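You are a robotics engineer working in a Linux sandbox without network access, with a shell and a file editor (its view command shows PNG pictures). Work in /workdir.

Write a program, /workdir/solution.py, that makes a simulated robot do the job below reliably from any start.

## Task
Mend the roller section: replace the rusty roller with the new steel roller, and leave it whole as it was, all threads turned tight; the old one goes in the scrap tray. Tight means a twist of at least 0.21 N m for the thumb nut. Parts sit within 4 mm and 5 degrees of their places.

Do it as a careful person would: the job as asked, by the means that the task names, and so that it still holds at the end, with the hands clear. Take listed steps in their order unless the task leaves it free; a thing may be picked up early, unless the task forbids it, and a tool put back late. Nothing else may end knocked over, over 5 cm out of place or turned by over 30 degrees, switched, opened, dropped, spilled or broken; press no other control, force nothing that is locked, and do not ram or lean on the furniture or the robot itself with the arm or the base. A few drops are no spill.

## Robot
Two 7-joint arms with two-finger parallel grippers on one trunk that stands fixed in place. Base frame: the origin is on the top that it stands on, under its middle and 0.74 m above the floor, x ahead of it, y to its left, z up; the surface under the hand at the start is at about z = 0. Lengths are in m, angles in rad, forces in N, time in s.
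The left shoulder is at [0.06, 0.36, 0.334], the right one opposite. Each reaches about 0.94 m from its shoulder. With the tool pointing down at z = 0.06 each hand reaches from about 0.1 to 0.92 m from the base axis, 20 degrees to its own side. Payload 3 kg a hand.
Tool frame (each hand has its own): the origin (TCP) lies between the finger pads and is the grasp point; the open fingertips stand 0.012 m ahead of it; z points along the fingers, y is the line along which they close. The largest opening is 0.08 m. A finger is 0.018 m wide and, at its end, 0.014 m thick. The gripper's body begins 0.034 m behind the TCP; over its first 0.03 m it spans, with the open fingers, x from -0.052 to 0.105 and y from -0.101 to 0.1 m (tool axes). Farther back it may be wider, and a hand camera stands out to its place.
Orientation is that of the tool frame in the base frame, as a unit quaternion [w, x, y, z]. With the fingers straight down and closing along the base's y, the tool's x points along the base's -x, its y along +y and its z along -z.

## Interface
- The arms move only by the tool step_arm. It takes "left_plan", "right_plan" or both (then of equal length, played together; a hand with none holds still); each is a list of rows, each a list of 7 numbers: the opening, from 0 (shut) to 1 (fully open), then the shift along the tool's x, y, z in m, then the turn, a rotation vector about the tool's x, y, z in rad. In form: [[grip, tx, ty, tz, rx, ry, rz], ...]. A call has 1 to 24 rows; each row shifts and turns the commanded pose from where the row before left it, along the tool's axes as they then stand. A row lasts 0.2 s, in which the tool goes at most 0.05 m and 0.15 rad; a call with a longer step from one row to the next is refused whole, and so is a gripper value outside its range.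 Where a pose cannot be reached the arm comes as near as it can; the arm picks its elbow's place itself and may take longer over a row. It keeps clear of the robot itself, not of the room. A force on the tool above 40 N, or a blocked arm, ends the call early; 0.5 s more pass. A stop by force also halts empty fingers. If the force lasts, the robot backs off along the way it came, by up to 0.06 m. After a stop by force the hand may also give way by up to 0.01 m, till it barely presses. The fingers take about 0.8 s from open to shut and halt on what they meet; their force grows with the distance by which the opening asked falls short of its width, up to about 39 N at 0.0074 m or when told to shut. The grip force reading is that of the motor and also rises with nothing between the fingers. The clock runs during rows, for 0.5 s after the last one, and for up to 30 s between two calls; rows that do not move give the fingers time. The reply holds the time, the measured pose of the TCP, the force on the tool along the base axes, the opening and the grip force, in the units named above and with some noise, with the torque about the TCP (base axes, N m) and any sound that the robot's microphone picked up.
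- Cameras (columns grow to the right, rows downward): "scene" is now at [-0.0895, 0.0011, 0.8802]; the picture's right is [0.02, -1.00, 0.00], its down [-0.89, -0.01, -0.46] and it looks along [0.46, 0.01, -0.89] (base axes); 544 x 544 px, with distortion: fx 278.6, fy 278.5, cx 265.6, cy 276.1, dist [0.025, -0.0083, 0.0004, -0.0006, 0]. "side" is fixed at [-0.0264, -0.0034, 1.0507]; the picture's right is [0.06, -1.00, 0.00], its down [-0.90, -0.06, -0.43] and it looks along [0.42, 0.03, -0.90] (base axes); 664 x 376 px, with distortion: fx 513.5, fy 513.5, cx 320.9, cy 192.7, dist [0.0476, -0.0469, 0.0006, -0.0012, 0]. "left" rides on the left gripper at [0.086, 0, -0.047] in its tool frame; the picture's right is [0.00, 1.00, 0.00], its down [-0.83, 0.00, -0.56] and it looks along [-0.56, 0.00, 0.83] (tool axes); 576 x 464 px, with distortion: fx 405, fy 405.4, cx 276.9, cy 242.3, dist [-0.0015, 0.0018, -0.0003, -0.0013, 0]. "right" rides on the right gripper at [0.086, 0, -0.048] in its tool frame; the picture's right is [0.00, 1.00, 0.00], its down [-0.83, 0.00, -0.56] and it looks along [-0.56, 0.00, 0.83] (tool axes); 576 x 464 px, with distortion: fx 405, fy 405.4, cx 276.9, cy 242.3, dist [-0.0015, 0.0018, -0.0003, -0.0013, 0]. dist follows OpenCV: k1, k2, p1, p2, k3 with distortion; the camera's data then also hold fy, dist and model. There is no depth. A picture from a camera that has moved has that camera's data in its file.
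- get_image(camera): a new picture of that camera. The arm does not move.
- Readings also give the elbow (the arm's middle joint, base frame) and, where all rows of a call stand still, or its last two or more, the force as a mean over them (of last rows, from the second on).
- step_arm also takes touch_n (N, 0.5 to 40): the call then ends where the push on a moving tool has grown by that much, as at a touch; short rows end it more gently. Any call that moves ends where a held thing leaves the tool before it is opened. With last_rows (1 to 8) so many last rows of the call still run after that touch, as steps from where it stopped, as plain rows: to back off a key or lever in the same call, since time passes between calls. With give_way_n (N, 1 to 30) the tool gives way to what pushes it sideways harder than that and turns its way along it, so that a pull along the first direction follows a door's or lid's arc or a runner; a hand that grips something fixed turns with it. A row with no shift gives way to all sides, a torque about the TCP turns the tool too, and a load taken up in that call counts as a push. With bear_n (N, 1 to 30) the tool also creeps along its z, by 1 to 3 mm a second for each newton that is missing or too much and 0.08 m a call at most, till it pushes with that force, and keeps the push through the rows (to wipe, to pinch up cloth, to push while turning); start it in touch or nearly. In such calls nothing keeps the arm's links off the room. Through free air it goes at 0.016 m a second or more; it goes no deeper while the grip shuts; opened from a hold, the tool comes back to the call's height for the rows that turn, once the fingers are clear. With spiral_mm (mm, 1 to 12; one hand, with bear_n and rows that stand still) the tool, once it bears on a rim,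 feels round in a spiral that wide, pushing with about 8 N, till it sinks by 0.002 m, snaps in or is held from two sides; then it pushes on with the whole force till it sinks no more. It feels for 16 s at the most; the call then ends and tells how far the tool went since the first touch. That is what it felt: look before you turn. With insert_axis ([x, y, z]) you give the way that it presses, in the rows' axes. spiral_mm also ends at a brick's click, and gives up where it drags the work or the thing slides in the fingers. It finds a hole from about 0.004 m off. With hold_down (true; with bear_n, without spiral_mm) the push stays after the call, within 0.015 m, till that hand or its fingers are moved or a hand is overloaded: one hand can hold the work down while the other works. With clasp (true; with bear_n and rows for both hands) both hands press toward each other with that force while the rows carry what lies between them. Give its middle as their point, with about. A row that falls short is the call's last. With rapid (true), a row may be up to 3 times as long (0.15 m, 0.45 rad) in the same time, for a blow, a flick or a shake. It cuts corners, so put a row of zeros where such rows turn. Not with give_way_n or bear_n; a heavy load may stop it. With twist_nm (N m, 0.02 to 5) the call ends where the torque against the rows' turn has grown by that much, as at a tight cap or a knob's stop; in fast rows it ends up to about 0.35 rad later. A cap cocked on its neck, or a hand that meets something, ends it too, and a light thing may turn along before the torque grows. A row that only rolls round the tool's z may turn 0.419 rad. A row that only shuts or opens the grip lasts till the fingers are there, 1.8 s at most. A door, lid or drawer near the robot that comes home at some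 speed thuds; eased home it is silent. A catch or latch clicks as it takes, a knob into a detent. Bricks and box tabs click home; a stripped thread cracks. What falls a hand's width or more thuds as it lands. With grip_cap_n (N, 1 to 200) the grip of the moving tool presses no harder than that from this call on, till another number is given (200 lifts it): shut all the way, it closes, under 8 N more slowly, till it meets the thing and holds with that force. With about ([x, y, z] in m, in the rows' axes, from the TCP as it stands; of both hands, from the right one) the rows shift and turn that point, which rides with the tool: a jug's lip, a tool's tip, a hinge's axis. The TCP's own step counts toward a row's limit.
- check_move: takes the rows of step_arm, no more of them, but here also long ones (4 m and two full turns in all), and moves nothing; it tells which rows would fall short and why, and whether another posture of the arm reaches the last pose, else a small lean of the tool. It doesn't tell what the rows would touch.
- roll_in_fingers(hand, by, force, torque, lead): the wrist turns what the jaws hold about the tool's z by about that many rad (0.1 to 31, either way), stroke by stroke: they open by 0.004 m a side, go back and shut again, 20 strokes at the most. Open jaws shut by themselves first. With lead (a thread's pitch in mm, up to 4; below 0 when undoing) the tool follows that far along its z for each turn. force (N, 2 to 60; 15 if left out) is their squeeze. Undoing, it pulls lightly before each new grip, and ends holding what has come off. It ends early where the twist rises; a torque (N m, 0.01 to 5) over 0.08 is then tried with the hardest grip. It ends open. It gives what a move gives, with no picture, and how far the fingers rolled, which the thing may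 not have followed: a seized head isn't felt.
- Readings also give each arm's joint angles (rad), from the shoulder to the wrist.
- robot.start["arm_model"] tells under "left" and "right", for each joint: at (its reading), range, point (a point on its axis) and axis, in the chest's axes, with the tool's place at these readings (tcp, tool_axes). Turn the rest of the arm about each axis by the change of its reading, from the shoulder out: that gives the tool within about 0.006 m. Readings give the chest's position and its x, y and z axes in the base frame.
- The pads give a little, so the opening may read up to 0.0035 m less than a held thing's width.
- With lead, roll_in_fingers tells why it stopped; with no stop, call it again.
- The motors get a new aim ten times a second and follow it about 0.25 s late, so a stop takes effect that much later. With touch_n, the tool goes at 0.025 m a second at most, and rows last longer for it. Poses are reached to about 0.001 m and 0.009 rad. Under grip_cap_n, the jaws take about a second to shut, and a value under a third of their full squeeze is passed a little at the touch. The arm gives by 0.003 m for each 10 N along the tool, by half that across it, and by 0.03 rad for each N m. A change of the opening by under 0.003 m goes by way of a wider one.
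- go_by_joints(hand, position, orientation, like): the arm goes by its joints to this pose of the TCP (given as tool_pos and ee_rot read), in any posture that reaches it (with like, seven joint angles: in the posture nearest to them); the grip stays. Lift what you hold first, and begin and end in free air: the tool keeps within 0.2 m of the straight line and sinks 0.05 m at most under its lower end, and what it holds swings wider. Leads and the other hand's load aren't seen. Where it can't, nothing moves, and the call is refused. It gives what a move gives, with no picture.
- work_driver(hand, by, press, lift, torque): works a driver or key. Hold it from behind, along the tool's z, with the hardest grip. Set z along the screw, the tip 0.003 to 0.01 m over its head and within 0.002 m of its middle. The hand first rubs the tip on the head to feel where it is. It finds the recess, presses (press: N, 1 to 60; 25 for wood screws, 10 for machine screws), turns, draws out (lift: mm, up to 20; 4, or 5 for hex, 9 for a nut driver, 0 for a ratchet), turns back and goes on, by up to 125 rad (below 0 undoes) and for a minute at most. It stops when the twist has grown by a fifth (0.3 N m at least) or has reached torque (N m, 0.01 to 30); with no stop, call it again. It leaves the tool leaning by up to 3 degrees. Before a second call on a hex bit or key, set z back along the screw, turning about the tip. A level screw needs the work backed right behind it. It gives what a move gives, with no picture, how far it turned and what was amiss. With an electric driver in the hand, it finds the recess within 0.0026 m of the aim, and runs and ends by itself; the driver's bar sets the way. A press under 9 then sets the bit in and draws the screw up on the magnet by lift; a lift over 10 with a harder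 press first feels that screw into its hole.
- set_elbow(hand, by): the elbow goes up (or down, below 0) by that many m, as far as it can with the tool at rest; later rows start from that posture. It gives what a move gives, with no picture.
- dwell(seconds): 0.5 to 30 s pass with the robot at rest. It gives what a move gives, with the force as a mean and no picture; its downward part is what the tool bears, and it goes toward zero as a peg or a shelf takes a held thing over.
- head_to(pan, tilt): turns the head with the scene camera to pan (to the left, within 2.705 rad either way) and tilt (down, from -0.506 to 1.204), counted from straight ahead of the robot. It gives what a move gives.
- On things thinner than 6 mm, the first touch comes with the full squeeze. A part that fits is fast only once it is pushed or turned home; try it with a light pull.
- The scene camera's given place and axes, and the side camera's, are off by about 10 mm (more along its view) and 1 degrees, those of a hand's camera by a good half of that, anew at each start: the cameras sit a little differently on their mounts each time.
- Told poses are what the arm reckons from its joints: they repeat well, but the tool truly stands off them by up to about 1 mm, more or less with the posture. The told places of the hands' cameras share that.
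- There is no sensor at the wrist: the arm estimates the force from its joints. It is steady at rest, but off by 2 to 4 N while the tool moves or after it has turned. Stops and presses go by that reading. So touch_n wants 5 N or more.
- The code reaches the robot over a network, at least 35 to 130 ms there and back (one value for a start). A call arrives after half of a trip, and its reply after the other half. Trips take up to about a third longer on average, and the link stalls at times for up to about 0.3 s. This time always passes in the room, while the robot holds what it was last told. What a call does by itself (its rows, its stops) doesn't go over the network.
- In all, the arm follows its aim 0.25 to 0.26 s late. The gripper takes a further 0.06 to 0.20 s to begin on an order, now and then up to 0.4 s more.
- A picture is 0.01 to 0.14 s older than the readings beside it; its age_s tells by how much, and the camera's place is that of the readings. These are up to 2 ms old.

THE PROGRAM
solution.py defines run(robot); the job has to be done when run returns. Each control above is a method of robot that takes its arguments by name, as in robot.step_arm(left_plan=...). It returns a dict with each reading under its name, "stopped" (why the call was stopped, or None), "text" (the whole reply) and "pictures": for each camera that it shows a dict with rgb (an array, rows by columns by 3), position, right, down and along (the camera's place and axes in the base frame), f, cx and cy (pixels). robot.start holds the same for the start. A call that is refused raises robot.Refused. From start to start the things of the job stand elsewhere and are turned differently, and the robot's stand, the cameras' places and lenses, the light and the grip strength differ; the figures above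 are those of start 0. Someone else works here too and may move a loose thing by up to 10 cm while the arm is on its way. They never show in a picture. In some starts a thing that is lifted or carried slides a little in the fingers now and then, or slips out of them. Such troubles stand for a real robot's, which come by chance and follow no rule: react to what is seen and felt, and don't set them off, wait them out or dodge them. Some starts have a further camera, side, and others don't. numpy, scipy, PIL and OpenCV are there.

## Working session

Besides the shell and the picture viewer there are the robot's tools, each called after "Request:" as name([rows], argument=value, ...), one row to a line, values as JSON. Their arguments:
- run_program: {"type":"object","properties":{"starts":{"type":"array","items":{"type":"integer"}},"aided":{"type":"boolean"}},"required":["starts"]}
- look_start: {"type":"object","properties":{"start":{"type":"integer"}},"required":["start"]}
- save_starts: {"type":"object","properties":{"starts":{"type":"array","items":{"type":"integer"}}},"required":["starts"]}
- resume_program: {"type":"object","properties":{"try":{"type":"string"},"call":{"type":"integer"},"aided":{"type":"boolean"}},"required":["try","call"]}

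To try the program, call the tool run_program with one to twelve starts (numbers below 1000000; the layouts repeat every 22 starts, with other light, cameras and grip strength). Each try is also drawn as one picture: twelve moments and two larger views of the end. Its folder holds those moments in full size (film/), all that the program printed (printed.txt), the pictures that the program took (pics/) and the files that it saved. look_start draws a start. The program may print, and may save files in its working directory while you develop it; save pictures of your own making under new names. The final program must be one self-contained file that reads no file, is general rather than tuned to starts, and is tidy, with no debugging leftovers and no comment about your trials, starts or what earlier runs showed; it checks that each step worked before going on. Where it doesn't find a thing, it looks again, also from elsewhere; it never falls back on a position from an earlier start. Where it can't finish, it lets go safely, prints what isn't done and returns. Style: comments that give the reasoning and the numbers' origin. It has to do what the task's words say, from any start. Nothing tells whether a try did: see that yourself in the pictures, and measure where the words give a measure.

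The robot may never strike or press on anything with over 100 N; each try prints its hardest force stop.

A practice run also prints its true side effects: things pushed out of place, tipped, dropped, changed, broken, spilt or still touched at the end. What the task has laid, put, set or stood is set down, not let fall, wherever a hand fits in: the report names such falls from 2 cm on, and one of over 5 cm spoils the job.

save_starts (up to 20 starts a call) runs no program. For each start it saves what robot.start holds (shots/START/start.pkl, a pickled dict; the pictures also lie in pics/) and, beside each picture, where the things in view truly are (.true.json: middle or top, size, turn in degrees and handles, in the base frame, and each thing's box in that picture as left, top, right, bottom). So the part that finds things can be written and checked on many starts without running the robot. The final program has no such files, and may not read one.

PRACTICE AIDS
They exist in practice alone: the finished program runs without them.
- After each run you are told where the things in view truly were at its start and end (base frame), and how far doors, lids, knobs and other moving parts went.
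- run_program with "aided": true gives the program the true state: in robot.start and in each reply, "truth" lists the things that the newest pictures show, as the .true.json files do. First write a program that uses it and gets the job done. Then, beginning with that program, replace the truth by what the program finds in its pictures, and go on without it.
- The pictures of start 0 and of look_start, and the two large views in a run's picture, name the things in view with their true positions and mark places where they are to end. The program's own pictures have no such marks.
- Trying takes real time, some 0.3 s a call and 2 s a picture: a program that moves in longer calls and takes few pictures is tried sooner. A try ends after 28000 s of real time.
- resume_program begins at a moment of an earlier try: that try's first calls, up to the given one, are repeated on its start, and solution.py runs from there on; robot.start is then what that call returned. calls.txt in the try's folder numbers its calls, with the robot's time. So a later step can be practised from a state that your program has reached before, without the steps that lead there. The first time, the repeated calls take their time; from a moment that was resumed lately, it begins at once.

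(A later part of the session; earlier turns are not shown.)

```bash
cd /workdir; cat -n src/f_job.py | sed -n 1,470p
```

```text
     1	
     2	
     3	# ======== The job
     4	
     5	ALOFT = TALL + 0.04  # from here on the fingertips pass over everything
     6	MARGIN = 0.04  # the room wanted round the hand, since the head camera places things to 2 cm only
     7	# Points round the underside of the hand, in its own axes, as the other hand's camera shows it, less 3 mm in height:
     8	# the gripper's body, the block on its front, the camera, and the camera's bracket.
     9	HAND = np.vstack([box([0, y, 0.031], [0.042, 0, 0]) for y in np.linspace(-0.1, 0.1, 7)]
    10	                 + [box([0.042, 0, 0.043], [0.022, 0.032, 0]), box([-0.097, 0, 0.047], [0.02, 0.03, 0])]
    11	                 + [[-0.06, 0, 0.07]])
    12	DETOURS = [np.zeros(3)] + [r * heading(a) for r in (0.06, 0.12, 0.2) for a in np.arange(8) * np.pi / 4]
    13	# Looking at each of these places from aloft, a hand camera covers the bench.
    14	SCAN = [level([x, y, 0], 0) for y in (0.45, 0.2, -0.05, -0.3, -0.5) for x in (0.22, 0.46)]
    15	TIPS = np.array([0.009, 0.014, 0])  # how far the shut fingertips stand out from the hand's axis
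    16	LEAD = PITCH / (2 * np.pi)
    17	STROKE = 2.4  # either way from the wrist's middle, which leaves 0.46 rad to its ends
    18	TRIES = 6
    19	
    20	
    21	def hand_points(opening):
    22	    """HAND, and points under the fingers' tips and knuckles and between them, too close for a tray's wall to pass."""
    23	    across = np.linspace(-1, 1, 13)
    24	    return np.vstack([HAND] + [[x, y * (opening / 2 + thick), z]
    25	                               for thick, z in ((0.014, -0.012), (0.027, 0.02)) for x in (-0.01, 0.01) for y in across])
    26	
    27	
    28	class Job:
    29	    """What is known of the bench, and the steps of the work."""
    30	
    31	    def __init__(self, robot):
    32	        self.robot = robot
    33	        self.arms = [Arm(robot, side) for side in ('left', 'right')]
    34	        self.arm = None  # the one at work
    35	        self.held = self.in_hand = None  # its load, and that load's pose in the hand's axes
    36	        self.frame = Thing('frame', whole_frame_parts(), [RAIL[0], 2 * RAIL_V + RAIL[1], 2 * FRAME_TOP])
    37	        self.tray = Thing('scrap tray', tray_parts(), TRAY)
    38	        self.old, self.new = make_roller('rusty roller', 'red light'), make_roller('new roller', 'light red')
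    39	        self.nuts, self.keepers = [make_nut(stud) for stud in STUDS], [make_keeper(stud) for stud in STUDS]
    40	        self.things = [self.frame, self.tray, self.old, self.new, *self.nuts, *self.keepers]
    41	        self.idle = []  # the slots of the rollers that stay
    42	        self.bumps = []  # poses that the hand could not get down to
    43	        self.low_clutter = self.tall_clutter = None  # the places of what else is on the bench
    44	
    45	    # ---- Getting about
    46	
    47	    def known(self, *but):
    48	        return [thing for thing in self.things if thing.pose is not None and thing not in (self.held, *but)]
    49	
    50	    def room(self, places, but=None):
    51	        """How far, sideways, each place is from anything that reaches up to it."""
    52	        # The rim of the low clutter is mostly shadow.
    53	        gaps = [(self.low_clutter.query(places[..., :2])[0] + 0.015, 0.02),
    54	                (self.tall_clutter.query(places[..., :2])[0], ALOFT + 0.02)]
    55	        gaps += [gap for thing in self.known(but) for gap in thing.piece_gaps(places)]
    56	        return np.min([np.where(places[..., 2] < top, gap, 1) for gap, top in gaps], axis=0)
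    57	
    58	    def sight(self, place, eye):
    59	        """By how much the line of sight to a nut at that place clears what else is there."""
    60	        return self.room(np.linspace(place[:3] + NUT_HEIGHT * UP, eye, 30)).min()
    61	
    62	    def hand_room(self, poses):
    63	        """The room round the hand at each pose, and round its load, which is given 8 mm to sag."""
    64	        body = HAND
    65	        if self.held:
    66	            underside = point(self.in_hand, self.held.spine()) - (self.held.size[2] / 2 + 0.008) * UP
    67	            body = np.vstack([HAND, underside])
    68	        return self.room(np.array([point(pose, body) for pose in poses])).min(axis=1)
    69	
    70	    def room_along(self, way):
    71	        return self.hand_room(np.linspace(way[:-1], way[1:], 9).reshape(-1, 6)).min()
    72	
    73	    def risk(self, poses):
    74	        """For each pose of the hand: how far it or its load comes within the margin, or out of easy reach."""
    75	        return np.maximum(MARGIN - self.hand_room(poses), 0) + [0.2 * self.arm.awkward(pose) for pose in poses]
    76	
    77	    def gate(self, pose):
    78	        """A nut that slips over the frame may fall in under the rollers, so it comes and goes by the rail's outside."""
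    79	        if self.held not in self.nuts or self.frame.gap_to(pose[:3]) > 0:
    80	            return pose
    81	        u, v, _ = point(inverse(self.frame.pose), pose[:3])
    82	        outside = np.sign(v) * (RAIL_V + 0.065)
    83	        gates = point(self.frame.pose, [[u + along, outside, pose[2]] for along in (0, 0.06, -0.06)])
    84	        return np.r_[min(gates, key=lambda gate: np.linalg.norm(self.arm.retreat(gate))), pose[3:]]
    85	
    86	    def ways(self, goal):
    87	        """Up, across and down again, the shortest safe way first. A load stays low, in case it slips."""
    88	        first, last, ways = self.gate(self.arm.pose), self.gate(goal), []
    89	        usual = np.clip(max(first[2], last[2]), self.held.carry if self.held else CARRY, ALOFT)
    90	        for z in (LOW, usual) if self.held else (usual, ALOFT):
    91	            start, end = at_height(first, z), at_height(last, z)
    92	            if z > CARRY + 0.05:
    93	                start, end = self.arm.drawn_in(start), self.arm.drawn_in(end)
    94	            for shift in DETOURS:
    95	                via = moved((start + end) / 2, shift)
    96	                poses = np.vstack([np.linspace(start, via, 7), np.linspace(via, end, 7)])
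    97	                risk = self.risk(poses) + 0.03 * (self.held in self.nuts) * (self.frame.gap_to(poses[:, :3]) < 0.02)
    98	                if z > LOW or self.room_along([start, via, end]) > 0.02:
    99	                    # Each centimetre that the margin lacks all along is worth a detour of 0.4 m.
   100	                    cost = 40 * risk.mean() + apart(start, via) + apart(via, end) + 2 * z
   101	                    ways.append((cost, [first, start, via, end, last, goal]))
   102	        return [way for _, way in sorted(ways, key=first_of)]
   103	
   104	    def follow(self, plans):
   105	        """Takes the hand to the first pose of one of the plans, and returns that plan's index.
   106	
   107	        A plan lists poses that the arm must be able to pass. Earlier plans are preferred, unless they are riskier
   108	        or lead to where the hand has met something before.
   109	        """
   110	        arm = self.arm
   111	        plans = [[arm.wound(pose) for pose in plan] for plan in plans]
   112	        bumped = [any(np.linalg.norm(wrap(pose - bump)) < 0.02 for pose in plan for bump in self.bumps)
   113	                  for plan in plans]
   114	        for k in np.argsort([0.001 * k + self.risk(plan).max() + bumped[k] for k, plan in enumerate(plans)]):
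   115	            for way in self.ways(plans[k][0])[:7:3]:
   116	                if not arm.reaches(way + plans[k][1:]):
   117	                    continue
   118	                # A way that may graze something is felt along.
   119	                if self.room_along(way) > 0.005:
   120	                    arm.go(*way, step=0.025 if self.held else 0.04)
   121	                elif any(arm.feel(pose, 10, step=0.005) for pose in way):
   122	                    raise Trouble('the hand met something on its way')
   123	                return k
   124	        raise OutOfReach(f'the {arm.side} arm does not reach there')
   125	
   126	    def travel(self, plans):
   127	        """Like follow, but a twisted arm with no load swings round overhead and comes in again from straight behind."""
   128	        for _ in range(2):
   129	            if plans and self.arm.twisted() and not self.held:
   130	                self.arm.rise()
   131	                self.arm.face(plans[0][0])
   132	            chosen = self.follow(plans)
   133	            if self.held or not self.arm.twisted():
   134	                break
   135	        return chosen
   136	
   137	    def arms_for(self, *places):
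   138	        """Both arms, first the one that reaches these places more easily."""
   139	        return sorted(self.arms, key=lambda arm: max(map(arm.strain, places)) + 0.004 * (arm is not self.arm))
   140	
   141	    def serves(self, place):
   142	        """True if the working arm is the better one for that place, which saves a change of arms."""
   143	        return self.arms_for(place)[0] is self.arm
   144	
   145	    def use(self, arm, toward=BENCH):
   146	        """One arm works at a time, and the other stands back. An arm with a load stays."""
   147	        if arm is not self.arm and not self.held:
   148	            if self.arm:
   149	                self.arm.rise()
   150	                self.arm.stow()
   151	                self.arm = None
   152	            if arm:
   153	                arm.swing(FOLDED)
   154	                arm.face(toward)
   155	                self.arm = arm
   156	
   157	    # ---- Finding things
   158	
   159	    def look(self, at):
   160	        """A picture from the working hand, in which all other known things may hide that one."""
   161	        view = self.arm.look()
   162	        if self.held:
   163	            view.hidden_by.append((self.held.parts, compose(view.hand, self.in_hand)))
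   164	        view.hidden_by += [(thing.parts, thing.pose) for thing in self.known(at)]
   165	        return view
   166	
   167	    def overview(self):
   168	        """A picture of the whole bench from the head, with both arms out of the way but for their shoulders."""
   169	        self.use(None)
   170	        self.robot.head_to(pan=0, tilt=1.1)
   171	        shoulders = [Part(rings(arm.shoulder, 2, [(-0.05, 0.09), (0.03, 0.1)])) for arm in self.arms]
   172	        picture = self.robot.get_image(camera='scene')['pictures']['scene']
   173	        return View(picture, np.zeros(6), [(shoulders, np.zeros(6))])
   174	
   175	    def look_down(self, thing, pose, z):
   176	        """A picture with the pose in its middle, from that height, or from aloft if there is no room."""
   177	        # Seen from its side, both ends of a roller are in the picture.
   178	        yaws = self.arm.facing(pose, np.pi / 2 * (thing in (self.old, self.new))) + all_round(8)
   179	        if thing.round:
   180	            # A nut can hide behind a rail or the tray's wall.
   181	            yaws = sorted(self.arm.bearing(pose) + all_round(16),
   182	                          key=lambda yaw: -min(self.sight(pose, pose[:3] + 0.15 * UP - 0.09 * heading(yaw)), 0.04))[:8]
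   183	        plans = []
   184	        for height in sorted({max(z, CARRY), ALOFT}):
   185	            # The camera sits 0.086 m behind and 0.047 m over the hand's point, and looks ahead by 6 in 10.
   186	            ahead = 0.6 * (height - pose[2] + 0.047) - 0.086
   187	            plans += [[self.arm.drawn_in(level(pose[:3] * FLAT - ahead * heading(yaw) + height * UP, yaw))]
   188	                      for yaw in yaws]
   189	        self.travel(plans)
   190	        return self.look(thing)
   191	
   192	    def mistaken(self, view, thing, pose):
   193	        """True if the thing would be sunk or hidden there, or if a known part of much its shape shows there."""
   194	        if thing in (self.frame, self.tray):
   195	            return False
   196	        others = [other.pose for other in self.known(thing, self.frame, self.tray) if other.round == thing.round]
   197	        others += [compose(self.frame.pose, level([u, 0, AXLE_Z], np.pi / 2)) for u in self.idle if not thing.round]
   198	        for other in others:
   199	            # One picture tells little of depth, so the pose slides along the line of sight to the other's height.
   200	            along, across, _ = point(inverse(other), view.place_at(pose[:3], other[2]))
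   201	            alike = thing.round or abs(wrap(pose[5] - other[5], np.pi)) < 0.15
   202	            if alike and abs(along) < thing.size[0] / 2 and abs(across) < 0.015:
   203	                return True
   204	        return self.sunk(thing, pose) or view.covered(point(pose, thing.spine()) + thing.size[2] / 2 * UP).mean() > 0.8
   205	
   206	    def sunk(self, thing, pose):
   207	        return pose[2] < self.on_bench(thing, pose)[2] - 0.005
   208	
   209	    def matches(self, view, thing, middle, half, cell, count):
   210	        """Poses about middle where the picture looks like the thing: (score, pose), best first."""
   211	        yaws = [0] if thing.round else np.arange(0, np.pi, 4 * cell / thing.size[0])
   212	        found = search(view, thing.parts, middle, half, yaws, cell, count + 40)
   213	        return [(score, pose) for score, pose in found if not self.mistaken(view, thing, pose)][:count]
   214	
   215	    def measure(self, view, thing, guess):
   216	        """How well the thing's outline fits near the guess, and its pose there. A nut may lie on its head."""
   217	        tilt = 0.002 if thing in (self.frame, self.tray) else 0.03
   218	        slack = thing.slack([0.01, 0.01, tilt / 3], tilt, 0.03)
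   219	        if on_edge(guess) or abs(guess[4]) > 0.08:
   220	            slack *= [3, 3, 2, 5, 5, 10]
   221	        guess = at_height(guess, max(guess[2], self.on_bench(thing, guess)[2]))
   222	        if thing.round:
   223	            guess[3:5] = guess[3] - wrap(guess[3], np.pi / 2), 0
   224	        share, pose = refine(view, thing.parts, guess, slack)
   225	        if on_edge(guess) and thing in self.keepers:
   226	            # Its holes are then in the shade. Its body alone tells no height, and must not win over a good flat fit.
   227	            share, pose = refine(view, thing.parts[:1], guess, slack * [1, 1, 0, 0, 0, 1])
   228	            share -= 0.07
   229	        elif self.sunk(thing, pose) and not thing.round:
   230	            # A reflection can pass for an edge, so that the thing seems thinner and farther. Hold its height at first.
   231	            _, pose = refine(view, thing.parts, guess, slack * [1, 1, 0, 0, 0, 1])
   232	            pose, _, share = fit([view], thing.parts, pose, slack, reaches=REACHES[4:])
   233	        if thing.round and share < 0.9 and not (self.on_stud(thing, guess) or on_edge(guess)):
   234	            other_way = np.r_[guess[:3], np.pi - guess[3], guess[4:]]
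   235	            share, pose = max((share, pose), refine(view, thing.parts, other_way, slack), key=first_of)
   236	        if self.mistaken(view, thing, pose):
   237	            return 0.0, pose
   238	        # The leaflet's print has edges enough to fit much of any outline.
   239	        return share - 0.15 * (self.tall_clutter.query(pose[:2])[0] < 0.005), pose
   240	
   241	    def best_fit(self, view, thing, middle, half, cell):
   242	        """The best fit about middle. What has been in the fingers may have fallen, and may lie in any way."""
   243	        # It may lie on the bench, wedged between rollers or on the tray's rim, or on top of the frame.
   244	        levels = thing.size[2] / 2 + np.array([0, 0.035, FRAME_TOP])
   245	        heights = [middle[2]] + [z for z in levels if thing.handled and abs(z - middle[2]) > 0.015]
   246	        best, guesses = (0.0, None), []
   247	        for z in heights:
   248	            found = self.matches(view, thing, middle * FLAT + z * UP, half, cell, 5)
   249	            best = max([best] + [self.measure(view, thing, guess) for _, guess in found], key=first_of)
   250	            guesses += found
   251	            if best[0] > 0.9:
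   252	                return best
   253	        for _, guess in sorted(guesses, key=first_of, reverse=True)[:6 * thing.handled]:
   254	            for z, roll, pitch, yaw in thing.tumbles():
   255	                ends = point(guess, thing.spine()[::8])
   256	                ends = view.place_at(ends, z - np.sin(pitch) * thing.spine()[::8, :1])
   257	                x, y, _ = ends[1] - ends[0]
   258	                share, pose = self.measure(view, thing, np.r_[ends.mean(axis=0), roll, pitch, yaw + np.arctan2(y, x)])
   259	                # Among so many tries, one fits by chance more easily.
   260	                best = max(best, (share - 0.05, pose), key=first_of)
   261	            if best[0] > 0.85:
   262	                break
   263	        return best
   264	
   265	    def on_bench(self, thing, place):
   266	        return place[:3] * FLAT + (thing is not self.frame) * thing.size[2] / 2 * UP
   267	
   268	    def head_matches(self, view, thing):
   269	        """Where the head camera may be seeing the thing, best first. One of its pixels spans 3 mm of the bench."""
   270	        cell = 0.003 if thing.size[1] < 0.1 else 0.004
   271	        found = self.matches(view, thing, self.on_bench(thing, BENCH), 0.6, cell, 150)
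   272	        if thing is self.new:
   273	            # Steel shows little from afar, so it must also be grey and have bare bench round it.
   274	            places, odd = not_bench(view)
   275	            odd = cKDTree(places[odd][~view.covered(places[odd]), :2])
   276	            ring = rings(np.zeros(3), 2, [(0, 1)]) * [0.17, 0.08, 0]
   277	            found = [(score * (odd.query(point(pose, ring)[:, :2])[0] > 0.006).mean(), pose) for score, pose in found
   278	                     if colour(view, point(pose, thing.spine(0.7)))[1] < 0.3 and self.frame.gap_to(pose[:3]) > 0.02]
   279	        # Chance edges score up to about 0.27.
   280	        return [pose for score, pose in sorted(found, key=first_of, reverse=True) if score > 0.28]
   281	
   282	    def leads(self, thing):
   283	        """Poses worth a close look. The search widens from where the thing was to the whole bench."""
   284	        last = [] if thing.pose is None else [thing.pose]
   285	
   286	        def places():
   287	            yield from last
   288	            yield from self.head_matches(self.overview(), thing)[:3]
   289	            yield from SCAN
   290	
   291	        yield from last
   292	        seen = []
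   293	        for place in places():
   294	            if all(apart(place, other) > 0.06 for other in seen):
   295	                seen.append(place)
   296	                self.use(self.arms_for(place)[0], place)
   297	                with contextlib.suppress(OutOfReach):
   298	                    view = self.look_down(thing, place, ALOFT)
   299	                    share, pose = self.best_fit(view, thing, self.on_bench(thing, place), 0.2, 0.003)
   300	                    if share > 0.55:
   301	                        yield pose
   302	
   303	    def find(self, thing, arm=None):
   304	        """Measures the thing's pose, from a close picture that has it near its middle."""
   305	        for lead in self.leads(thing):
   306	            self.use(arm or self.arms_for(lead)[0], lead)
   307	            for _ in range(2):
   308	                try:
   309	                    view = self.look_down(thing, lead, lead[2] + 0.06 + 0.4 * thing.size[0])
   310	                except OutOfReach:
   311	                    break
   312	                share, pose = self.measure(view, thing, lead)
   313	                if share < max(thing.good, 0.8):
   314	                    share, pose = max((share, pose), self.best_fit(view, thing, lead[:3], 0.12, 0.002), key=first_of)
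   315	                if share > thing.good and apart(pose, lead) < 0.04:
   316	                    return self.place(thing, pose)
   317	                if share < 0.5:
   318	                    break
   319	                lead = pose
   320	        raise Trouble(f'the {thing.name} was not found')
   321	
   322	    def place(self, thing, pose):
   323	        """Notes where the thing is. What lies in the frame or the tray has moved with it."""
   324	        if thing.pose is not None and not thing.round and np.cos(pose[5] - thing.pose[5]) < 0:
   325	            # Both ends look alike, so each is taken to point the way it did.
   326	            pose = compose(pose, level(np.zeros(3), np.pi))
   327	        if thing.pose is not None and thing in (self.frame, self.tray):
   328	            for other in self.known(self.frame, self.tray):
   329	                if thing.gap_to(other.pose[:3]) == 0:
   330	                    other.pose = compose(pose, compose(inverse(thing.pose), other.pose))
   331	        thing.pose = pose
   332	
   333	    def calibrate(self, arm):
   334	        """Finds where the hand's camera truly sits, from pictures of the whole frame taken from all sides.
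   335	
   336	        Returns the pictures, or none if they do not show the frame.
   337	        """
   338	        self.use(arm, self.frame.pose)
   339	        frame = level(self.frame.pose[:3], wrap(self.frame.pose[5], np.pi))
   340	        views, far_side = [], -arm.sign * RAIL_V
   341	        # The slack is what the robot's data give for its cameras, and for a level bench at z = 0.
   342	        slack, mount_slack = [0.01, 0.01, 0.001, 0.002, 0.002, 0.03], [0.006] * 3 + [0.012] * 3
   343	        # Opposite headings tell the camera's shift from the frame's, and two heights tell it from the camera's tilt.
   344	        for u, v, z, yaw in ((-0.02, 0, ALOFT, 0), (0, 0.8, 0.19, -1.57), (0, 0.8, 0.17, -3.14), (0, 0.5, 0.2, 0.7),
   345	                             (0, 1, 0.13, 0), (0, 1, CARRY, 0)):
   346	            self.travel([[compose(frame, level([u, v * far_side, z], arm.sign * yaw + other))]
   347	                         for other in (0, 0.5, -0.5)])
   348	            views.append(arm.look())
   349	            if len(views) == 1:
   350	                frame = self.matches(views[0], self.frame, frame[:3], 0.14, 0.003, 1)[0][1]
   351	                frame[5] = wrap(frame[5], np.pi)
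   352	            frame, mount, share = fit(views, self.frame.parts, frame * [1, 1, 0, 0, 0, 1], slack,
   353	                                      np.zeros(6), mount_slack)
   354	            # The hand does not come down to what is not the frame.
   355	            if share < self.frame.good and len(views) == 1:
   356	                return []
   357	            self.frame.pose = frame
   358	        if share < self.frame.good:
   359	            raise Trouble('the pictures of the frame do not agree')
   360	        arm.mount = mount
   361	        for view in views:
   362	            view.set_mount(mount)
   363	        return views
   364	
   365	    def map_clutter(self, view):
   366	        """What the head camera sees within 4 cm of a found thing is that thing, its shadow or its cradle.
   367	
   368	        So is a patch of under 0.025 m2, the size of the empty cradle. Anything else may be as tall as the leaflet.
   369	        """
   370	        grid, odd = not_bench(view)
   371	        places, tall = grid[odd], odd.copy()
   372	        gaps = [thing.gap_to(view.place_at(places, z)) for thing in self.known() for z in (0, thing.top())]
   373	        # The shoulders hide some bench. Their rims must not join a small patch to the arms' feet.
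   374	        gaps.append(cKDTree(places[view.covered(places)]).query(places)[0] + 0.015)
   375	        tall[odd] = np.min(gaps, axis=0) > 0.04
   376	        tall = large_patches(tall, 0.025 / 0.005 ** 2)
   377	        self.low_clutter, self.tall_clutter = cKDTree(grid[odd & ~tall, :2]), cKDTree(grid[tall, :2])
   378	
   379	    def find_frame(self, view):
   380	        """Has both hands look at the frame, and returns their pictures. view is the head camera's."""
   381	        for place in self.head_matches(view, self.frame)[:3] + SCAN:
   382	            self.frame.pose = place
   383	            for thing in (self.tray, self.new):
   384	                thing.pose = next(iter(self.head_matches(view, thing)), None)
   385	            self.map_clutter(view)
   386	            first, second = self.arms_for(place)
   387	            with contextlib.suppress(OutOfReach):
   388	                if (views := self.calibrate(first)) and (more := self.calibrate(second)):
   389	                    return views + more
   390	        raise Trouble('the frame was not found')
   391	
   392	    def survey(self):
   393	        """Finds the things, the free bench, the cameras' true places and the rusty roller's slot."""
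   394	        view = self.overview()
   395	        views = self.find_frame(view)
   396	        # The frame's place is now known to 1 mm, and shows how far the head camera is off.
   397	        view.eye += (self.frame.pose - self.matches(view, self.frame, self.frame.pose[:3], 0.05, 0.003, 1)[0][1])[:3]
   398	        # Rust has a saturation of about 0.5, steel under 0.25.
   399	        spines = [point(self.frame.pose, [[u, v, AXLE_Z + 0.01] for v in np.linspace(-0.08, 0.08, 17)]) for u in SLOTS]
   400	        tints = np.nanmedian([[colour(view, spine)[1] for spine in spines] for view in views], axis=0)
   401	        if not tints.max() > np.median(tints) + 0.15:
   402	            raise Trouble('no roller looks rusty')
   403	        slot = SLOTS[np.argmax(tints)]
   404	        self.idle = [u for u in SLOTS if u != slot]
   405	        self.old.seat = self.new.seat = level([slot, 0, AXLE_Z], np.pi / 2)
   406	        for thing in (self.old, *self.keepers, *self.nuts):
   407	            thing.pose = compose(self.frame.pose, thing.seat)
   408	        # Nothing is taken apart before the new roller and the tray are known to be there.
   409	        for thing in sorted((self.tray, self.new), key=lambda thing: thing.pose is None or not self.serves(thing.pose)):
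   410	            self.find(thing)
   411	        self.map_clutter(view)
   412	        self.frame.parts = bare_frame_parts(self.idle)
   413	
   414	    # ---- Taking and setting down
   415	
   416	    def on_stud(self, thing, pose):
   417	        return (thing in self.nuts + self.keepers and pose[2] > thing.seat[2] - 0.005
   418	                and apart(pose, point(self.frame.pose, STUDS)).min() < 0.01)
   419	
   420	    def gripping(self, thing):
   421	        # The pads give, so the gap reads up to 3.5 mm under the width.
   422	        return -0.004 < self.arm.gap - thing.size[1] < 0.002
   423	
   424	    def check_grip(self, thing):
   425	        if not self.gripping(thing):
   426	            raise Trouble(f'the {thing.name} is not in the fingers')
   427	
   428	    def grips(self, thing, holds, opening, shifts=np.zeros((1, 3)), goals=()):
   429	        """The (hold, yaw) pairs that leave the hand room, also when it is shifted by each of the shifts. Best first."""
   430	        arm = self.arm
   431	        # With a single goal, what counts is the way the hand faces there.
   432	        anchor = goals[0] if len(goals) == 1 else thing.pose
   433	        yaws = thing.pose[5] + arm.facing(anchor) - anchor[5] + all_round(2)
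   434	        if thing.round:
   435	            # Square to the frame, the hand comes closest to a rail.
   436	            bearing = arm.bearing(thing.pose)
   437	            yaws = bearing + wrap(self.frame.pose[5] - bearing, np.pi / 2) + all_round(24)
   438	        grips = list(itertools.product(holds, yaws))
   439	        if not thing.handled or self.on_stud(thing, thing.pose):
   440	            return grips
   441	        body = hand_points(opening)
   442	        places = np.array([point(thing.hand_at(*grip), body) for grip in grips])
   443	        room = np.min([self.room(places + shift, but=thing).min(axis=1) for shift in shifts], axis=0).clip(0, 0.02)
   444	        return [grips[k] for k in np.argsort(-room, kind='stable') if room[k] > 0.003]
   445	
   446	    def approach(self, thing, grips, opening, goals=()):
   447	        """Sets the hand on the thing, with a grip that lets the arm take it to one of the goals. Returns its pose."""
   448	        arm = self.arm
   449	
   450	        def plan(hold, yaw):
   451	            hand = thing.hand_at(hold, yaw)
   452	            relative = compose(level(np.zeros(3), 0 if thing.round else yaw - thing.pose[5]), hold)
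   453	            ends = sorted((compose(goal, relative) for goal in goals), key=arm.effort)[:1]
   454	            across = [at_height(pose, CARRY) for end in ends for pose in (hand, end)]
   455	            return [moved(hand, 0.035 * UP), hand, *across, *ends]
   456	
   457	        arm.opening = opening
   458	        hold, yaw = grips[self.travel([plan(*grip) for grip in grips])]
   459	        # A last look, unless a rail is in the way: the thing may have been moved while the arm was on its way.
   460	        view = self.look(thing)
   461	        share, pose = self.measure(view, thing, thing.pose)
   462	        if thing.round and share < 0.8 and self.sight(thing.pose, view.eye) < 0.01:
   463	            pose = thing.pose
   464	        elif share < thing.good or apart(pose, thing.pose) > (0.01 if opening else 0.03):
   465	            raise Trouble(f'the {thing.name} is no longer where it was')
   466	        if not thing.round:
   467	            yaw += wrap(pose[5] - yaw, np.pi)
   468	        # The jaws will set it square to them.
   469	        square = [np.pi * overturned(pose), 0, yaw] if thing.round else [0, *pose[4:]]
   470	        thing.pose = np.r_[pose[:2], max(pose[2], thing.size[2] / 2), square]
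```

```bash
cd /workdir; cat -n src/f_job.py | sed -n 470,912p
```

```text
   470	        thing.pose = np.r_[pose[:2], max(pose[2], thing.size[2] / 2), square]
   471	        goal = thing.hand_at(hold, yaw)
   472	        arm.settle(moved(goal, 0.025 * UP))
   473	        if arm.feel(goal, 9) and arm.pose[2] > goal[2] + (0.002 if opening else 0.006):
   474	            self.bumps.append(goal)
   475	            raise Trouble(f'the hand met something on its way to the {thing.name}')
   476	        return goal
   477	
   478	    def grasp(self, thing, holds, goals=()):
   479	        goal = self.approach(thing, self.grips(thing, holds, thing.opening, goals=goals), thing.opening, goals)
   480	        self.arm.settle(goal)
   481	        self.arm.jaws(0)
   482	        thing.handled = True
   483	        self.check_grip(thing)
   484	        # The jaws have drawn it to their middle.
   485	        self.in_hand = compose(inverse(goal), thing.pose) * [1, 0, 1, 1, 1, 1]
   486	
   487	    def lift(self, thing):
   488	        if thing.round and self.on_stud(thing, thing.pose):
   489	            self.unscrew(thing)
   490	        # 15 N is four times a roller's weight.
   491	        start = self.arm.pose
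   492	        height = LOW if start[2] < 0.04 else max(thing.carry, start[2] + 0.004)
   493	        if self.arm.feel(at_height(start, min(start[2] + 0.02, height)), 15, step=0.005):
   494	            raise Trouble(f'the {thing.name} is stuck')
   495	        self.held = thing
   496	        # What lay aslope is brought level, or its low end would catch.
   497	        slope = thing.pose[4] * np.cos(thing.pose[5] - start[5])
   498	        self.arm.go(at_height(start, height) - [0, 0, 0, 0, slope, 0], step=0.01)
   499	        self.check_grip(thing)
   500	
   501	    def ways_out(self, thing):
   502	        """Shifts that would topple a thing on edge, or take it to where it can be gripped. Best first."""
   503	        pose = thing.pose
   504	        spine, shifts = point(pose, thing.spine(not thing.round)), []
   505	        if on_edge(pose):
   506	            # Toppled toward its collar, a nut lies right side up.
   507	            shifts = [side * 0.025 * rotation(pose)[:, 2] * FLAT for side in (-1, 1)]
   508	            return sorted(shifts, key=lambda shift: -min(*self.room(spine + shift, but=thing), 0.02))
   509	        holds = thing.holds if thing.round else thing.spare_holds()
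   510	        for length in (0.03, 0.06, 0.1, 0.15, 0.2):
   511	            for yaw in (self.frame.pose[5] if thing.round else pose[5]) + all_round(8):
   512	                shift = length * heading(yaw)
   513	                swept = self.room(np.linspace(spine, spine + shift, 12), but=thing).min(axis=1)
   514	                if swept.min() > min(swept[0], thing.size[1] / 2) - 0.003:
   515	                    # It may lag a little behind the fingers.
   516	                    if self.grips(thing, holds, thing.opening, [shift, 0.7 * shift]):
   517	                        shifts.append((length - 0.5 * min(swept[-1], 0.06), shift))
   518	        return [shift for _, shift in sorted(shifts, key=first_of)]
   519	
   520	    def drag(self, thing):
   521	        """What the fingers cannot get round is drawn aside under their shut tips."""
   522	        arm = self.arm
   523	        # On the way it may slide off a nut or a keeper, and the hand with it.
   524	        sink = np.clip(thing.pose[2] - thing.size[2] / 2, 0, NUT_HEIGHT) * (not on_edge(thing.pose)) + 0.002
   525	        for shift in self.ways_out(thing):
   526	            if grips := self.grips(thing, thing.presses(), 0, np.linspace(0 * shift, shift, 12) - sink * UP):
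   527	                standing, way = thing.pose, shift / np.linalg.norm(shift)
   528	                goal = self.approach(thing, grips, 0)
   529	                if on_edge(standing):
   530	                    # Pressed on all its top it would only slide, so the tips take just 3.5 mm of its brink.
   531	                    brink = (thing.parts[0].corners @ rotation(standing).T @ way).max()
   532	                    arm.shift(way * (brink - 0.0035 + abs(way @ rotation(goal)) @ TIPS))
   533	                still = [[0] * 7] * 3
   534	                # With 8 N the pads hold a part better than the bench does.
   535	                arm.play(still, bear_n=8)
   536	                arm.play(arm.rows([moved(arm.pose, shift)], 0.004, 0.1) + still, bear_n=8, touch_n=20)
   537	                thing.pose = moved(thing.pose, (arm.pose - goal)[:3] * FLAT)
   538	                return arm.go(moved(arm.pose, 0.04 * UP), step=0.01)
   539	        raise OutOfReach(f'there is no way out for the {thing.name}')
   540	
   541	    def relays(self, goals):
   542	        """True if the other arm should go on to the goals. Close to its shoulder, one may jam at its joints' ends."""
   543	        return any(self.arm.cramped(goal) and not self.serves(goal) for goal in goals[:1])
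   544	
   545	    def pick_up(self, thing, goals):
   546	        """Lifts the thing, or else brings it to where it can be lifted."""
   547	        for arm in sorted(self.arms_for(thing.pose, *goals), key=lambda arm: arm.cramped(thing.pose)):
   548	            before = thing.pose
   549	            self.find(thing, arm)
   550	            if self.frame.gap_to(before[:3]) == 0 and apart(before, thing.pose) > 0.005:
   551	                # It may have moved with the frame.
   552	                thing.pose = before
   553	                self.find(self.frame, arm)
   554	                self.find(thing, arm)
   555	            self.use(arm, thing.pose)
   556	            tries = [(thing.holds, () if self.relays(goals) else goals)] + [(thing.spare_holds(), ())] * thing.handled
   557	            if thing.round and self.on_stud(thing, thing.pose):
   558	                tries = [([thing.hold(0)], goals)]
   559	            for holds, ends in [] if on_edge(thing.pose) else tries:
   560	                with contextlib.suppress(OutOfReach):
   561	                    self.grasp(thing, holds, ends)
   562	                    return self.lift(thing)
   563	            if thing is self.new:
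   564	                with contextlib.suppress(OutOfReach):
   565	                    return self.draw_out(thing)
   566	            if thing.handled and not self.on_stud(thing, thing.pose):
   567	                with contextlib.suppress(OutOfReach):
   568	                    return self.drag(thing)
   569	        raise Trouble(f'neither arm reaches the {thing.name}')
   570	
   571	    def fetch(self, thing, goals=()):
   572	        """Ends with the thing right side up in an upright hand, in its usual hold, and lifted clear."""
   573	        for _ in range(4):
   574	            if self.held is not thing:
   575	                self.pick_up(thing, goals)
   576	            if not self.held:
   577	                continue
   578	            # What is in a spare hold or in the wrong hand is laid in the open and taken anew.
   579	            leaning = abs(self.in_hand[4]) > (0.06 if thing.round else 0.25)
   580	            if leaning or abs(self.in_hand[0] + thing.holds[0][0]) > 0.022 or self.relays(goals):
   581	                self.park()
   582	            elif overturned(self.in_hand):
   583	                self.turn_over(thing)
   584	                self.park()
   585	            else:
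   586	                return
   587	        raise Trouble(f'the {thing.name} cannot be brought into the hand')
   588	
   589	    def draw_out(self, roller):
   590	        """Where the hand reaches only an end of the roller, it slides the roller that way and lets go."""
   591	        self.grasp(roller, [roller.hold(along) for along in (-0.065, -0.08, -0.09)])
   592	        shift = (0.04 - self.in_hand[0]) * heading(self.arm.pose[5])
   593	        self.arm.go(moved(self.arm.pose, shift + 0.001 * UP), step=0.004)
   594	        roller.pose = moved(roller.pose, shift)
   595	        self.let_go(roller)
   596	
   597	    def turn_over(self, nut):
   598	        """A nut that fell on its head is passed to the other hand, which takes it from the far side."""
   599	        giver, taker = sorted(self.arms, key=lambda arm: arm is not self.arm)
   600	        giver.rise()
   601	        try:
   602	            giver.swing(FACING)
   603	            self.check_grip(nut)
   604	            self.check_hold()
   605	            # The two pairs of fingers cross at a right angle.
   606	            taker.swing(FOLDED)
   607	            taker.swing(FACING - np.r_[np.zeros(6), np.pi / 2])
   608	            taker.jaws(nut.opening + 0.004)
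   609	            for back in (0.04, 0.04, 0, 0):
   610	                taker.shift(point(giver.pose, self.in_hand[:3] - (nut.above + back) * UP) - taker.pose[:3])
   611	            taker.jaws(0)
   612	            if taker.gap > nut.size[1] - 0.004:
   613	                self.arm, self.in_hand = taker, inverse(nut.hold(0))
   614	        finally:
   615	            free = giver if self.arm is taker else taker
   616	            free.jaws(nut.opening + 0.004)
   617	            free.shift(0.08 * rotation(free.pose)[:, 2])
   618	            free.stow()
   619	            self.arm.face(BENCH)
   620	        self.check_grip(nut)
   621	
   622	    def check_hold(self):
   623	        """Measures how the thing sits in the fingers, for it may have slid or drooped. False if that does not show."""
   624	        thing, view = self.held, self.arm.look()
   625	        view = view.within(view.hand)
   626	        slack = thing.slack([0.005, 0.0005, 0.002], 0.03, 0.003) * [1, 1, 1, 0.1, 1, 1]
   627	        best = 0.0, self.in_hand
   628	        slides = [(0, 0), (0.005, 0), (-0.005, 0), (0.012, 0), (-0.012, 0)]
   629	        for shift, droop in slides + [(0, droop) for droop in (0.1, -0.1, 0.2, 0.3) if not thing.round]:
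   630	            share, pose = refine(view, thing.parts, compose(np.r_[shift, 0, 0, 0, droop, 0], self.in_hand), slack)
   631	            # Of two fits that are about as good, the one with the smaller slide is the likelier.
   632	            best = max(best, (share - 8 * abs(pose[0] - self.in_hand[0]), pose), key=first_of)
   633	            if share > 0.85:
   634	                break
   635	        if seen := best[0] > thing.good - 0.05:
   636	            self.in_hand = best[1]
   637	        return seen
   638	
   639	    def hand_for(self, pose):
   640	        return compose(pose, inverse(self.in_hand))
   641	
   642	    def arrive(self, holder, seats):
   643	        """Brings the load to one of these poses in the frame or the tray, but not yet down. Returns the hand's goal.
   644	
   645	        Just short of it, one picture tells how the load sits and another whether the holder has been moved.
   646	        """
   647	        back, inward = self.held.peek
   648	
   649	        def plan(seat):
   650	            hand = self.hand_for(compose(holder.pose, seat))
   651	            aside = inward / RAIL_V * (holder.pose[:3] - hand[:3]) - back * heading(hand[5])
   652	            over = at_height(hand, self.held.carry)
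   653	            return [moved(over, aside * FLAT + 0.01 * any(aside) * UP), over, hand]
   654	
   655	        for found_anew in (False, True):
   656	            seat = seats[self.travel([plan(seat) for seat in seats])]
   657	            self.check_grip(self.held)
   658	            if not self.check_hold():
   659	                raise Trouble(f'the {self.held.name} sits badly in the fingers')
   660	            share, pose = self.measure(self.look(holder), holder, holder.pose)
   661	            if share > holder.good:
   662	                self.place(holder, pose)
   663	            if share > holder.good or found_anew:
   664	                break
   665	            self.find(holder)
   666	        self.arm.go(plan(seat)[1])
   667	        return plan(seat)[2]
   668	
   669	    def let_go(self, thing):
   670	        self.held = None
   671	        self.arm.jaws(thing.opening)
   672	        self.arm.go(moved(self.arm.pose, 0.03 * UP), step=0.01)
   673	
   674	    def release(self):
   675	        """The last resort: the load is set down on whatever lies under it."""
   676	        self.arm.feel(at_height(self.arm.pose, 0), 6, step=0.002)
   677	        self.held.pose = compose(self.arm.pose, self.in_hand)
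   678	        self.let_go(self.held)
   679	
   680	    def set_down(self, hand):
   681	        """Lowers the load till it stands, with the hand at about that pose, and lets go."""
   682	        thing, arm = self.held, self.arm
   683	        arm.feel(moved(hand, 0.012 * UP), 9, step=0.005)
   684	        if arm.pose[2] > hand[2] + 0.016:
   685	            self.bumps.append(hand)
   686	            raise Trouble(f'something is in the way of the {thing.name}')
   687	        if not arm.feel(moved(hand, -0.012 * UP), 6, step=0.002) and arm.pose[2] > hand[2] + 0.003:
   688	            raise Trouble(f'the {thing.name} did not touch down')
   689	        thing.pose = compose(arm.pose, self.in_hand)
   690	        self.let_go(thing)
   691	
   692	    def free_spots(self, thing):
   693	        """Poses on the bench near the hand, with room for the thing and for the hand."""
   694	        arm = self.arm
   695	        # Nearer than 0.16 m, the hand would be between the robot's own feet.
   696	        x, y = np.mgrid[0.16:0.7:0.015, -0.7:0.7:0.015].reshape(2, -1)
   697	        places = np.c_[x, y, 0 * x]
   698	        places = places[(arm.strain(places) < 0.025) & (self.room(places) > 0.025)]
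   699	        places = places[np.minimum(self.frame.gap_to(places), self.tray.gap_to(places)) > 0]
   700	        for bump in self.bumps:
   701	            places = places[apart(places, bump) > 0.08]
   702	        here = self.gate(arm.pose)[:3]
   703	        across = (self.frame.gap_to(np.linspace(here, places, 20)) == 0).mean(axis=0)
   704	        # The arm that will take the thing on to its goal must reach it too.
   705	        goal = self.tray.pose if thing is self.old else compose(self.frame.pose, thing.seat)
   706	        strain = arm.strain(places) + self.arms_for(goal)[0].strain(places)
   707	        distance = apart(places, here) + across * (4 if thing.round else 0.5) + 4 * strain
   708	
   709	        def crowding(places, points, wanted):
   710	            lack = np.maximum(wanted - self.room(places[:, None] + points).min(axis=1), 0)
   711	            return 15 * lack + 1500 * lack ** 2
   712	
   713	        spots, yaw = [], compose(arm.pose, self.in_hand)[5]
   714	        for angle in all_round(16):
   715	            spot = np.r_[0, 0, thing.size[2] / 2, np.pi * overturned(self.in_hand), 0, yaw + angle]
   716	            # The open fingers' knuckles stand out 47 mm to each side.
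   717	            cost = distance + 0.02 * abs(angle) + crowding(places, point(spot, thing.spine()) * FLAT, 0.055)
   718	            best = np.argsort(cost)[:400]
   719	            cost = cost[best] + crowding(places[best], point(self.hand_for(spot), HAND), MARGIN)
   720	            spots += [(cost[k], moved(spot, places[best[k]])) for k in np.argsort(cost)[:7:6]]
   721	        return [spot for _, spot in sorted(spots, key=first_of)][:12]
   722	
   723	    def park(self):
   724	        """Lays the load on the free bench."""
   725	        hands = [self.hand_for(spot) for spot in self.free_spots(self.held)]
   726	        self.set_down(hands[self.travel([[at_height(hand, self.held.carry), hand] for hand in hands])])
   727	
   728	    def seat(self, thing):
   729	        """Lowers the held thing onto its place in the frame, and keeps hold of it."""
   730	        arm = self.arm
   731	        # A nut is set on with the wrist wound back, ready for a long first stroke.
   732	        best = arm.easy_yaw(self.frame.pose) + 1.5 if thing.round else arm.bearing(self.frame.pose)
   733	        seats = thing.seats()
   734	        seats.sort(key=lambda seat: abs(wrap(self.hand_for(compose(self.frame.pose, seat))[5] - best)))
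   735	        hand = self.arrive(self.frame, seats)
   736	        # So far over its place, a keeper or a nut meets the stud's end, and a roller's body would meet a rail.
   737	        rim = RAIL[2] + ROLLER_RADIUS - AXLE_Z if thing is self.new else STUD_TOP + thing.size[2] / 2 - thing.seat[2]
   738	        arm.settle(moved(hand, (rim + 0.003) * UP))
   739	        if not arm.feel(moved(hand, -0.012 * UP), 6, step=0.002):
   740	            raise Trouble(f'the {thing.name} did not touch down')
   741	        # What stops on the pins' tips or in the slots' mouths, 11 mm up, slides home when it is let go.
   742	        highest = hand[2] + min(rim - 0.003, 0.014)
   743	        if arm.pose[2] > highest:
   744	            arm.play([[0] * 7] * 4, bear_n=8, spiral_mm=4)
   745	        if arm.pose[2] > highest:
   746	            raise Trouble(f'the {thing.name} does not go in')
   747	        self.check_grip(thing)
   748	        thing.pose = compose(arm.pose, self.in_hand)
   749	
   750	    def confirm(self, thing):
   751	        """Looks whether the thing sits in its place.
   752	
   753	        The task allows 4 mm, and a picture is good to 1 mm. A nut that is a turn short of its seat is not tight.
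   754	        """
   755	        self.find(thing, self.arm)
   756	        off = compose(inverse(compose(self.frame.pose, thing.seat)), thing.pose)
   757	        if np.hypot(*off[:2]) > 0.003 or off[2] + abs(off[4]) * thing.size[0] / 4 > (PITCH if thing.round else 0.003):
   758	            raise Trouble(f'the {thing.name} does not sit in its place')
   759	
   760	    # ---- The threads
   761	
   762	    def regrip(self, axis, z, yaw):
   763	        """Opens the jaws to 6 mm from the nut on each side, winds the wrist to that yaw, and centres the hand."""
   764	        self.arm.spin(0.042, yaw)
   765	        self.arm.go(level(axis * FLAT + z * UP, yaw))
   766	
   767	    def unscrew(self, nut):
   768	        """Turns the gripped nut, stroke by stroke, till it comes off in the fingers."""
   769	        arm, axis = self.arm, nut.pose[:3]
   770	        easy, first, turned = arm.easy_yaw(axis), nut.pose[2] + nut.above, 0
   771	        # A nut that stands high has been turned before, or has slipped back onto its stud, and may be off already.
   772	        needed = THREAD + 2 if nut.pose[2] < NUT_Z + 0.002 else 0
   773	        # Nine strokes take it off; four more allow for slip. A light pull tells when it is free.
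   774	        for _ in range(13):
   775	            if turned >= needed and not arm.feel(moved(arm.pose, 0.008 * UP), 7, step=0.002):
   776	                return
   777	            # A nut that is off rests on the thread's end.
   778	            self.regrip(axis, min(first + LEAD * turned, STUD_TOP + 0.002 + nut.above), easy - STROKE)
   779	            arm.spin(0, easy + STROKE, LEAD * 2 * STROKE)
   780	            self.check_grip(nut)
   781	            turned += 2 * STROKE
   782	        raise Trouble('the nut does not come off')
   783	
   784	    def screw_on(self, nut):
   785	        """Turns the held nut, which rests on the thread's end, till it is tight."""
   786	        arm, turned = self.arm, 1.5
   787	        # The first stroke, about the nut's own axis, starts the thread before the fingers let go.
   788	        angles = np.linspace(0, turned, 12)
   789	        arm.go(*(self.hand_for(nut.pose - [0, 0, 0.0003 + LEAD * angle, 0, 0, angle]) for angle in angles))
   790	        self.held, nut.pose = None, compose(self.frame.pose, nut.seat)
   791	        tight = False
   792	        for _ in range(10):
   793	            to_go = max(THREAD - turned, 0)
   794	            self.regrip(nut.pose[:3], nut.pose[2] + nut.above + LEAD * to_go, arm.pose[5])
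   795	            rolled, stopped = arm.tighten(min(to_go + 3, 31))
   796	            # The twist is only an estimate, so a stop must come near the thread's end, and is tried once more.
   797	            if tight:
   798	                return
   799	            turned += rolled
   800	            tight = stopped and turned > THREAD - 2.5
   801	        raise Trouble('the nut does not get tight')
   802	
   803	    # ---- The steps
   804	
   805	    def lies_aside(self, thing):
   806	        places = point(thing.pose, thing.spine())
   807	        clear = all(holder.gap_to(places).min() > 0 for holder in (self.frame, self.tray))
   808	        return clear and thing.pose[2] < thing.size[2]
   809	
   810	    def take_off(self, thing):
   811	        if thing.handled and not self.held:
   812	            self.find(thing)
   813	        if self.held or not self.lies_aside(thing):
   814	            self.fetch(thing)
   815	            if thing in self.keepers:
   816	                self.check_hold()
   817	            self.park()
   818	            self.find(thing, self.arm)
   819	        if not self.lies_aside(thing):
   820	            raise Trouble(f'the {thing.name} does not lie on the free bench')
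   821	
   822	    def scrap(self, roller):
   823	        # The tray's floor is 4 mm thick, and it is 25 mm longer than the roller at each end.
   824	        # The hand may lean to get there. At a pitch of 0.1 rad, the roller's middle is 1 cm up when its end touches.
   825	        spots = [np.r_[along, 0, 0.004, roll, pitch, yaw] for along, roll, pitch, yaw
   826	                 in itertools.product((0, -0.012, 0.012), (0, 0.12, -0.12, 0.25, -0.25), (0, 0.1, -0.1), (0, np.pi))]
   827	        self.fetch(roller, [compose(self.tray.pose, spot) for spot in spots])
   828	        spots.sort(key=lambda spot: self.arm.effort(self.hand_for(compose(self.tray.pose, spot))) + 0.3 * abs(spot[0]))
   829	        self.set_down(self.arrive(self.tray, spots[:30]))
   830	        self.find(roller, self.arm)
   831	        if self.tray.gap_to(point(roller.pose, roller.spine())).max() > 0 or roller.pose[2] > 0.03:
   832	            raise Trouble('the rusty roller does not lie in the tray')
   833	
   834	    def put_on(self, thing):
   835	        self.fetch(thing, [compose(self.frame.pose, seat) for seat in thing.seats()])
   836	        self.seat(thing)
   837	        if thing in self.nuts:
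   838	            self.screw_on(thing)
   839	        self.let_go(thing)
   840	        self.confirm(thing)
   841	
   842	    def recover(self, afresh):
   843	        """After trouble: notes a lost load and lifts the hand clear. Afresh, it begins with a new grip and posture."""
   844	        arm = self.arm
   845	        if arm is None:
   846	            return
   847	        if self.held and not self.gripping(self.held):
   848	            lost = compose(arm.pose, self.in_hand)
   849	            # What slipped as it was lifted has fallen back to where it was.
   850	            if apart(lost, self.held.pose) > 0.01:
   851	                self.held.pose = level(self.on_bench(self.held, lost), lost[5])
   852	            self.held = None
   853	        if not self.held:
   854	            arm.jaws(min(arm.gap + 0.012, 0.054))
   855	        arm.shift(max(CARRY - arm.pose[2], 0) * UP + arm.retreat(arm.pose))
   856	        # An arm that has not got there is jammed. It comes free by its joints, for which the hand must be empty.
   857	        jammed = arm.pose[2] < CARRY - 0.02
   858	        if jammed and self.held:
   859	            self.release()
   860	        if afresh or jammed or arm.twisted():
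   861	            if self.held:
   862	                self.park()
   863	            self.use(None)
   864	
   865	    def attempt(self, step, *things):
   866	        """Repeats the step till it works. False if it never does."""
   867	        for count in range(TRIES + 1):
   868	            try:
   869	                if count:
   870	                    self.recover(afresh=count % 2 == 0)
   871	                if count < TRIES:
   872	                    step(*things)
   873	                    return True
   874	            except (Trouble, self.robot.Refused) as trouble:
   875	                print(f'Trouble: {trouble}.')
   876	        return False
   877	
   878	    def steps(self):
   879	        """Of two like things, the one that the working arm serves comes first."""
   880	        for step, things in ((self.take_off, self.nuts), (self.take_off, self.keepers), (self.scrap, [self.old]),
   881	                             (self.put_on, [self.new]), (self.put_on, self.keepers), (self.put_on, self.nuts)):
   882	            for thing in sorted(things, key=lambda thing: not self.serves(point(self.frame.pose, thing.seat[:3]))):
   883	                yield step, thing
   884	
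   885	    def stand_back(self):
   886	        """Both arms leave the bench. A load that no free spot could be found for is set down where it is."""
   887	        if self.held:
   888	            self.release()
   889	        for arm in self.arms:
   890	            # A stowed hand is behind the robot.
   891	            if arm.pose[0] > 0:
   892	                arm.rise()
   893	                arm.stow()
   894	        self.arm = None
   895	
   896	    def work(self):
   897	        if self.attempt(self.stand_back) and self.attempt(self.survey):
   898	            steps = self.steps()
   899	            for step, thing in steps:
   900	                if not self.attempt(step, thing):
   901	                    left = [f'{step.__name__.replace("_", " ")} the {thing.name}'
   902	                            for step, thing in [(step, thing), *steps]]
   903	                    print(f'Not done: {", ".join(left)}.')
   904	                    break
   905	        else:
   906	            print('Not done: the whole job. Nothing has been taken apart.')
   907	        if not self.attempt(self.stand_back):
   908	            print('Not done: taking the hands clear.')
   909	
   910	
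   911	def run(robot):
   912	    Job(robot).work()
```

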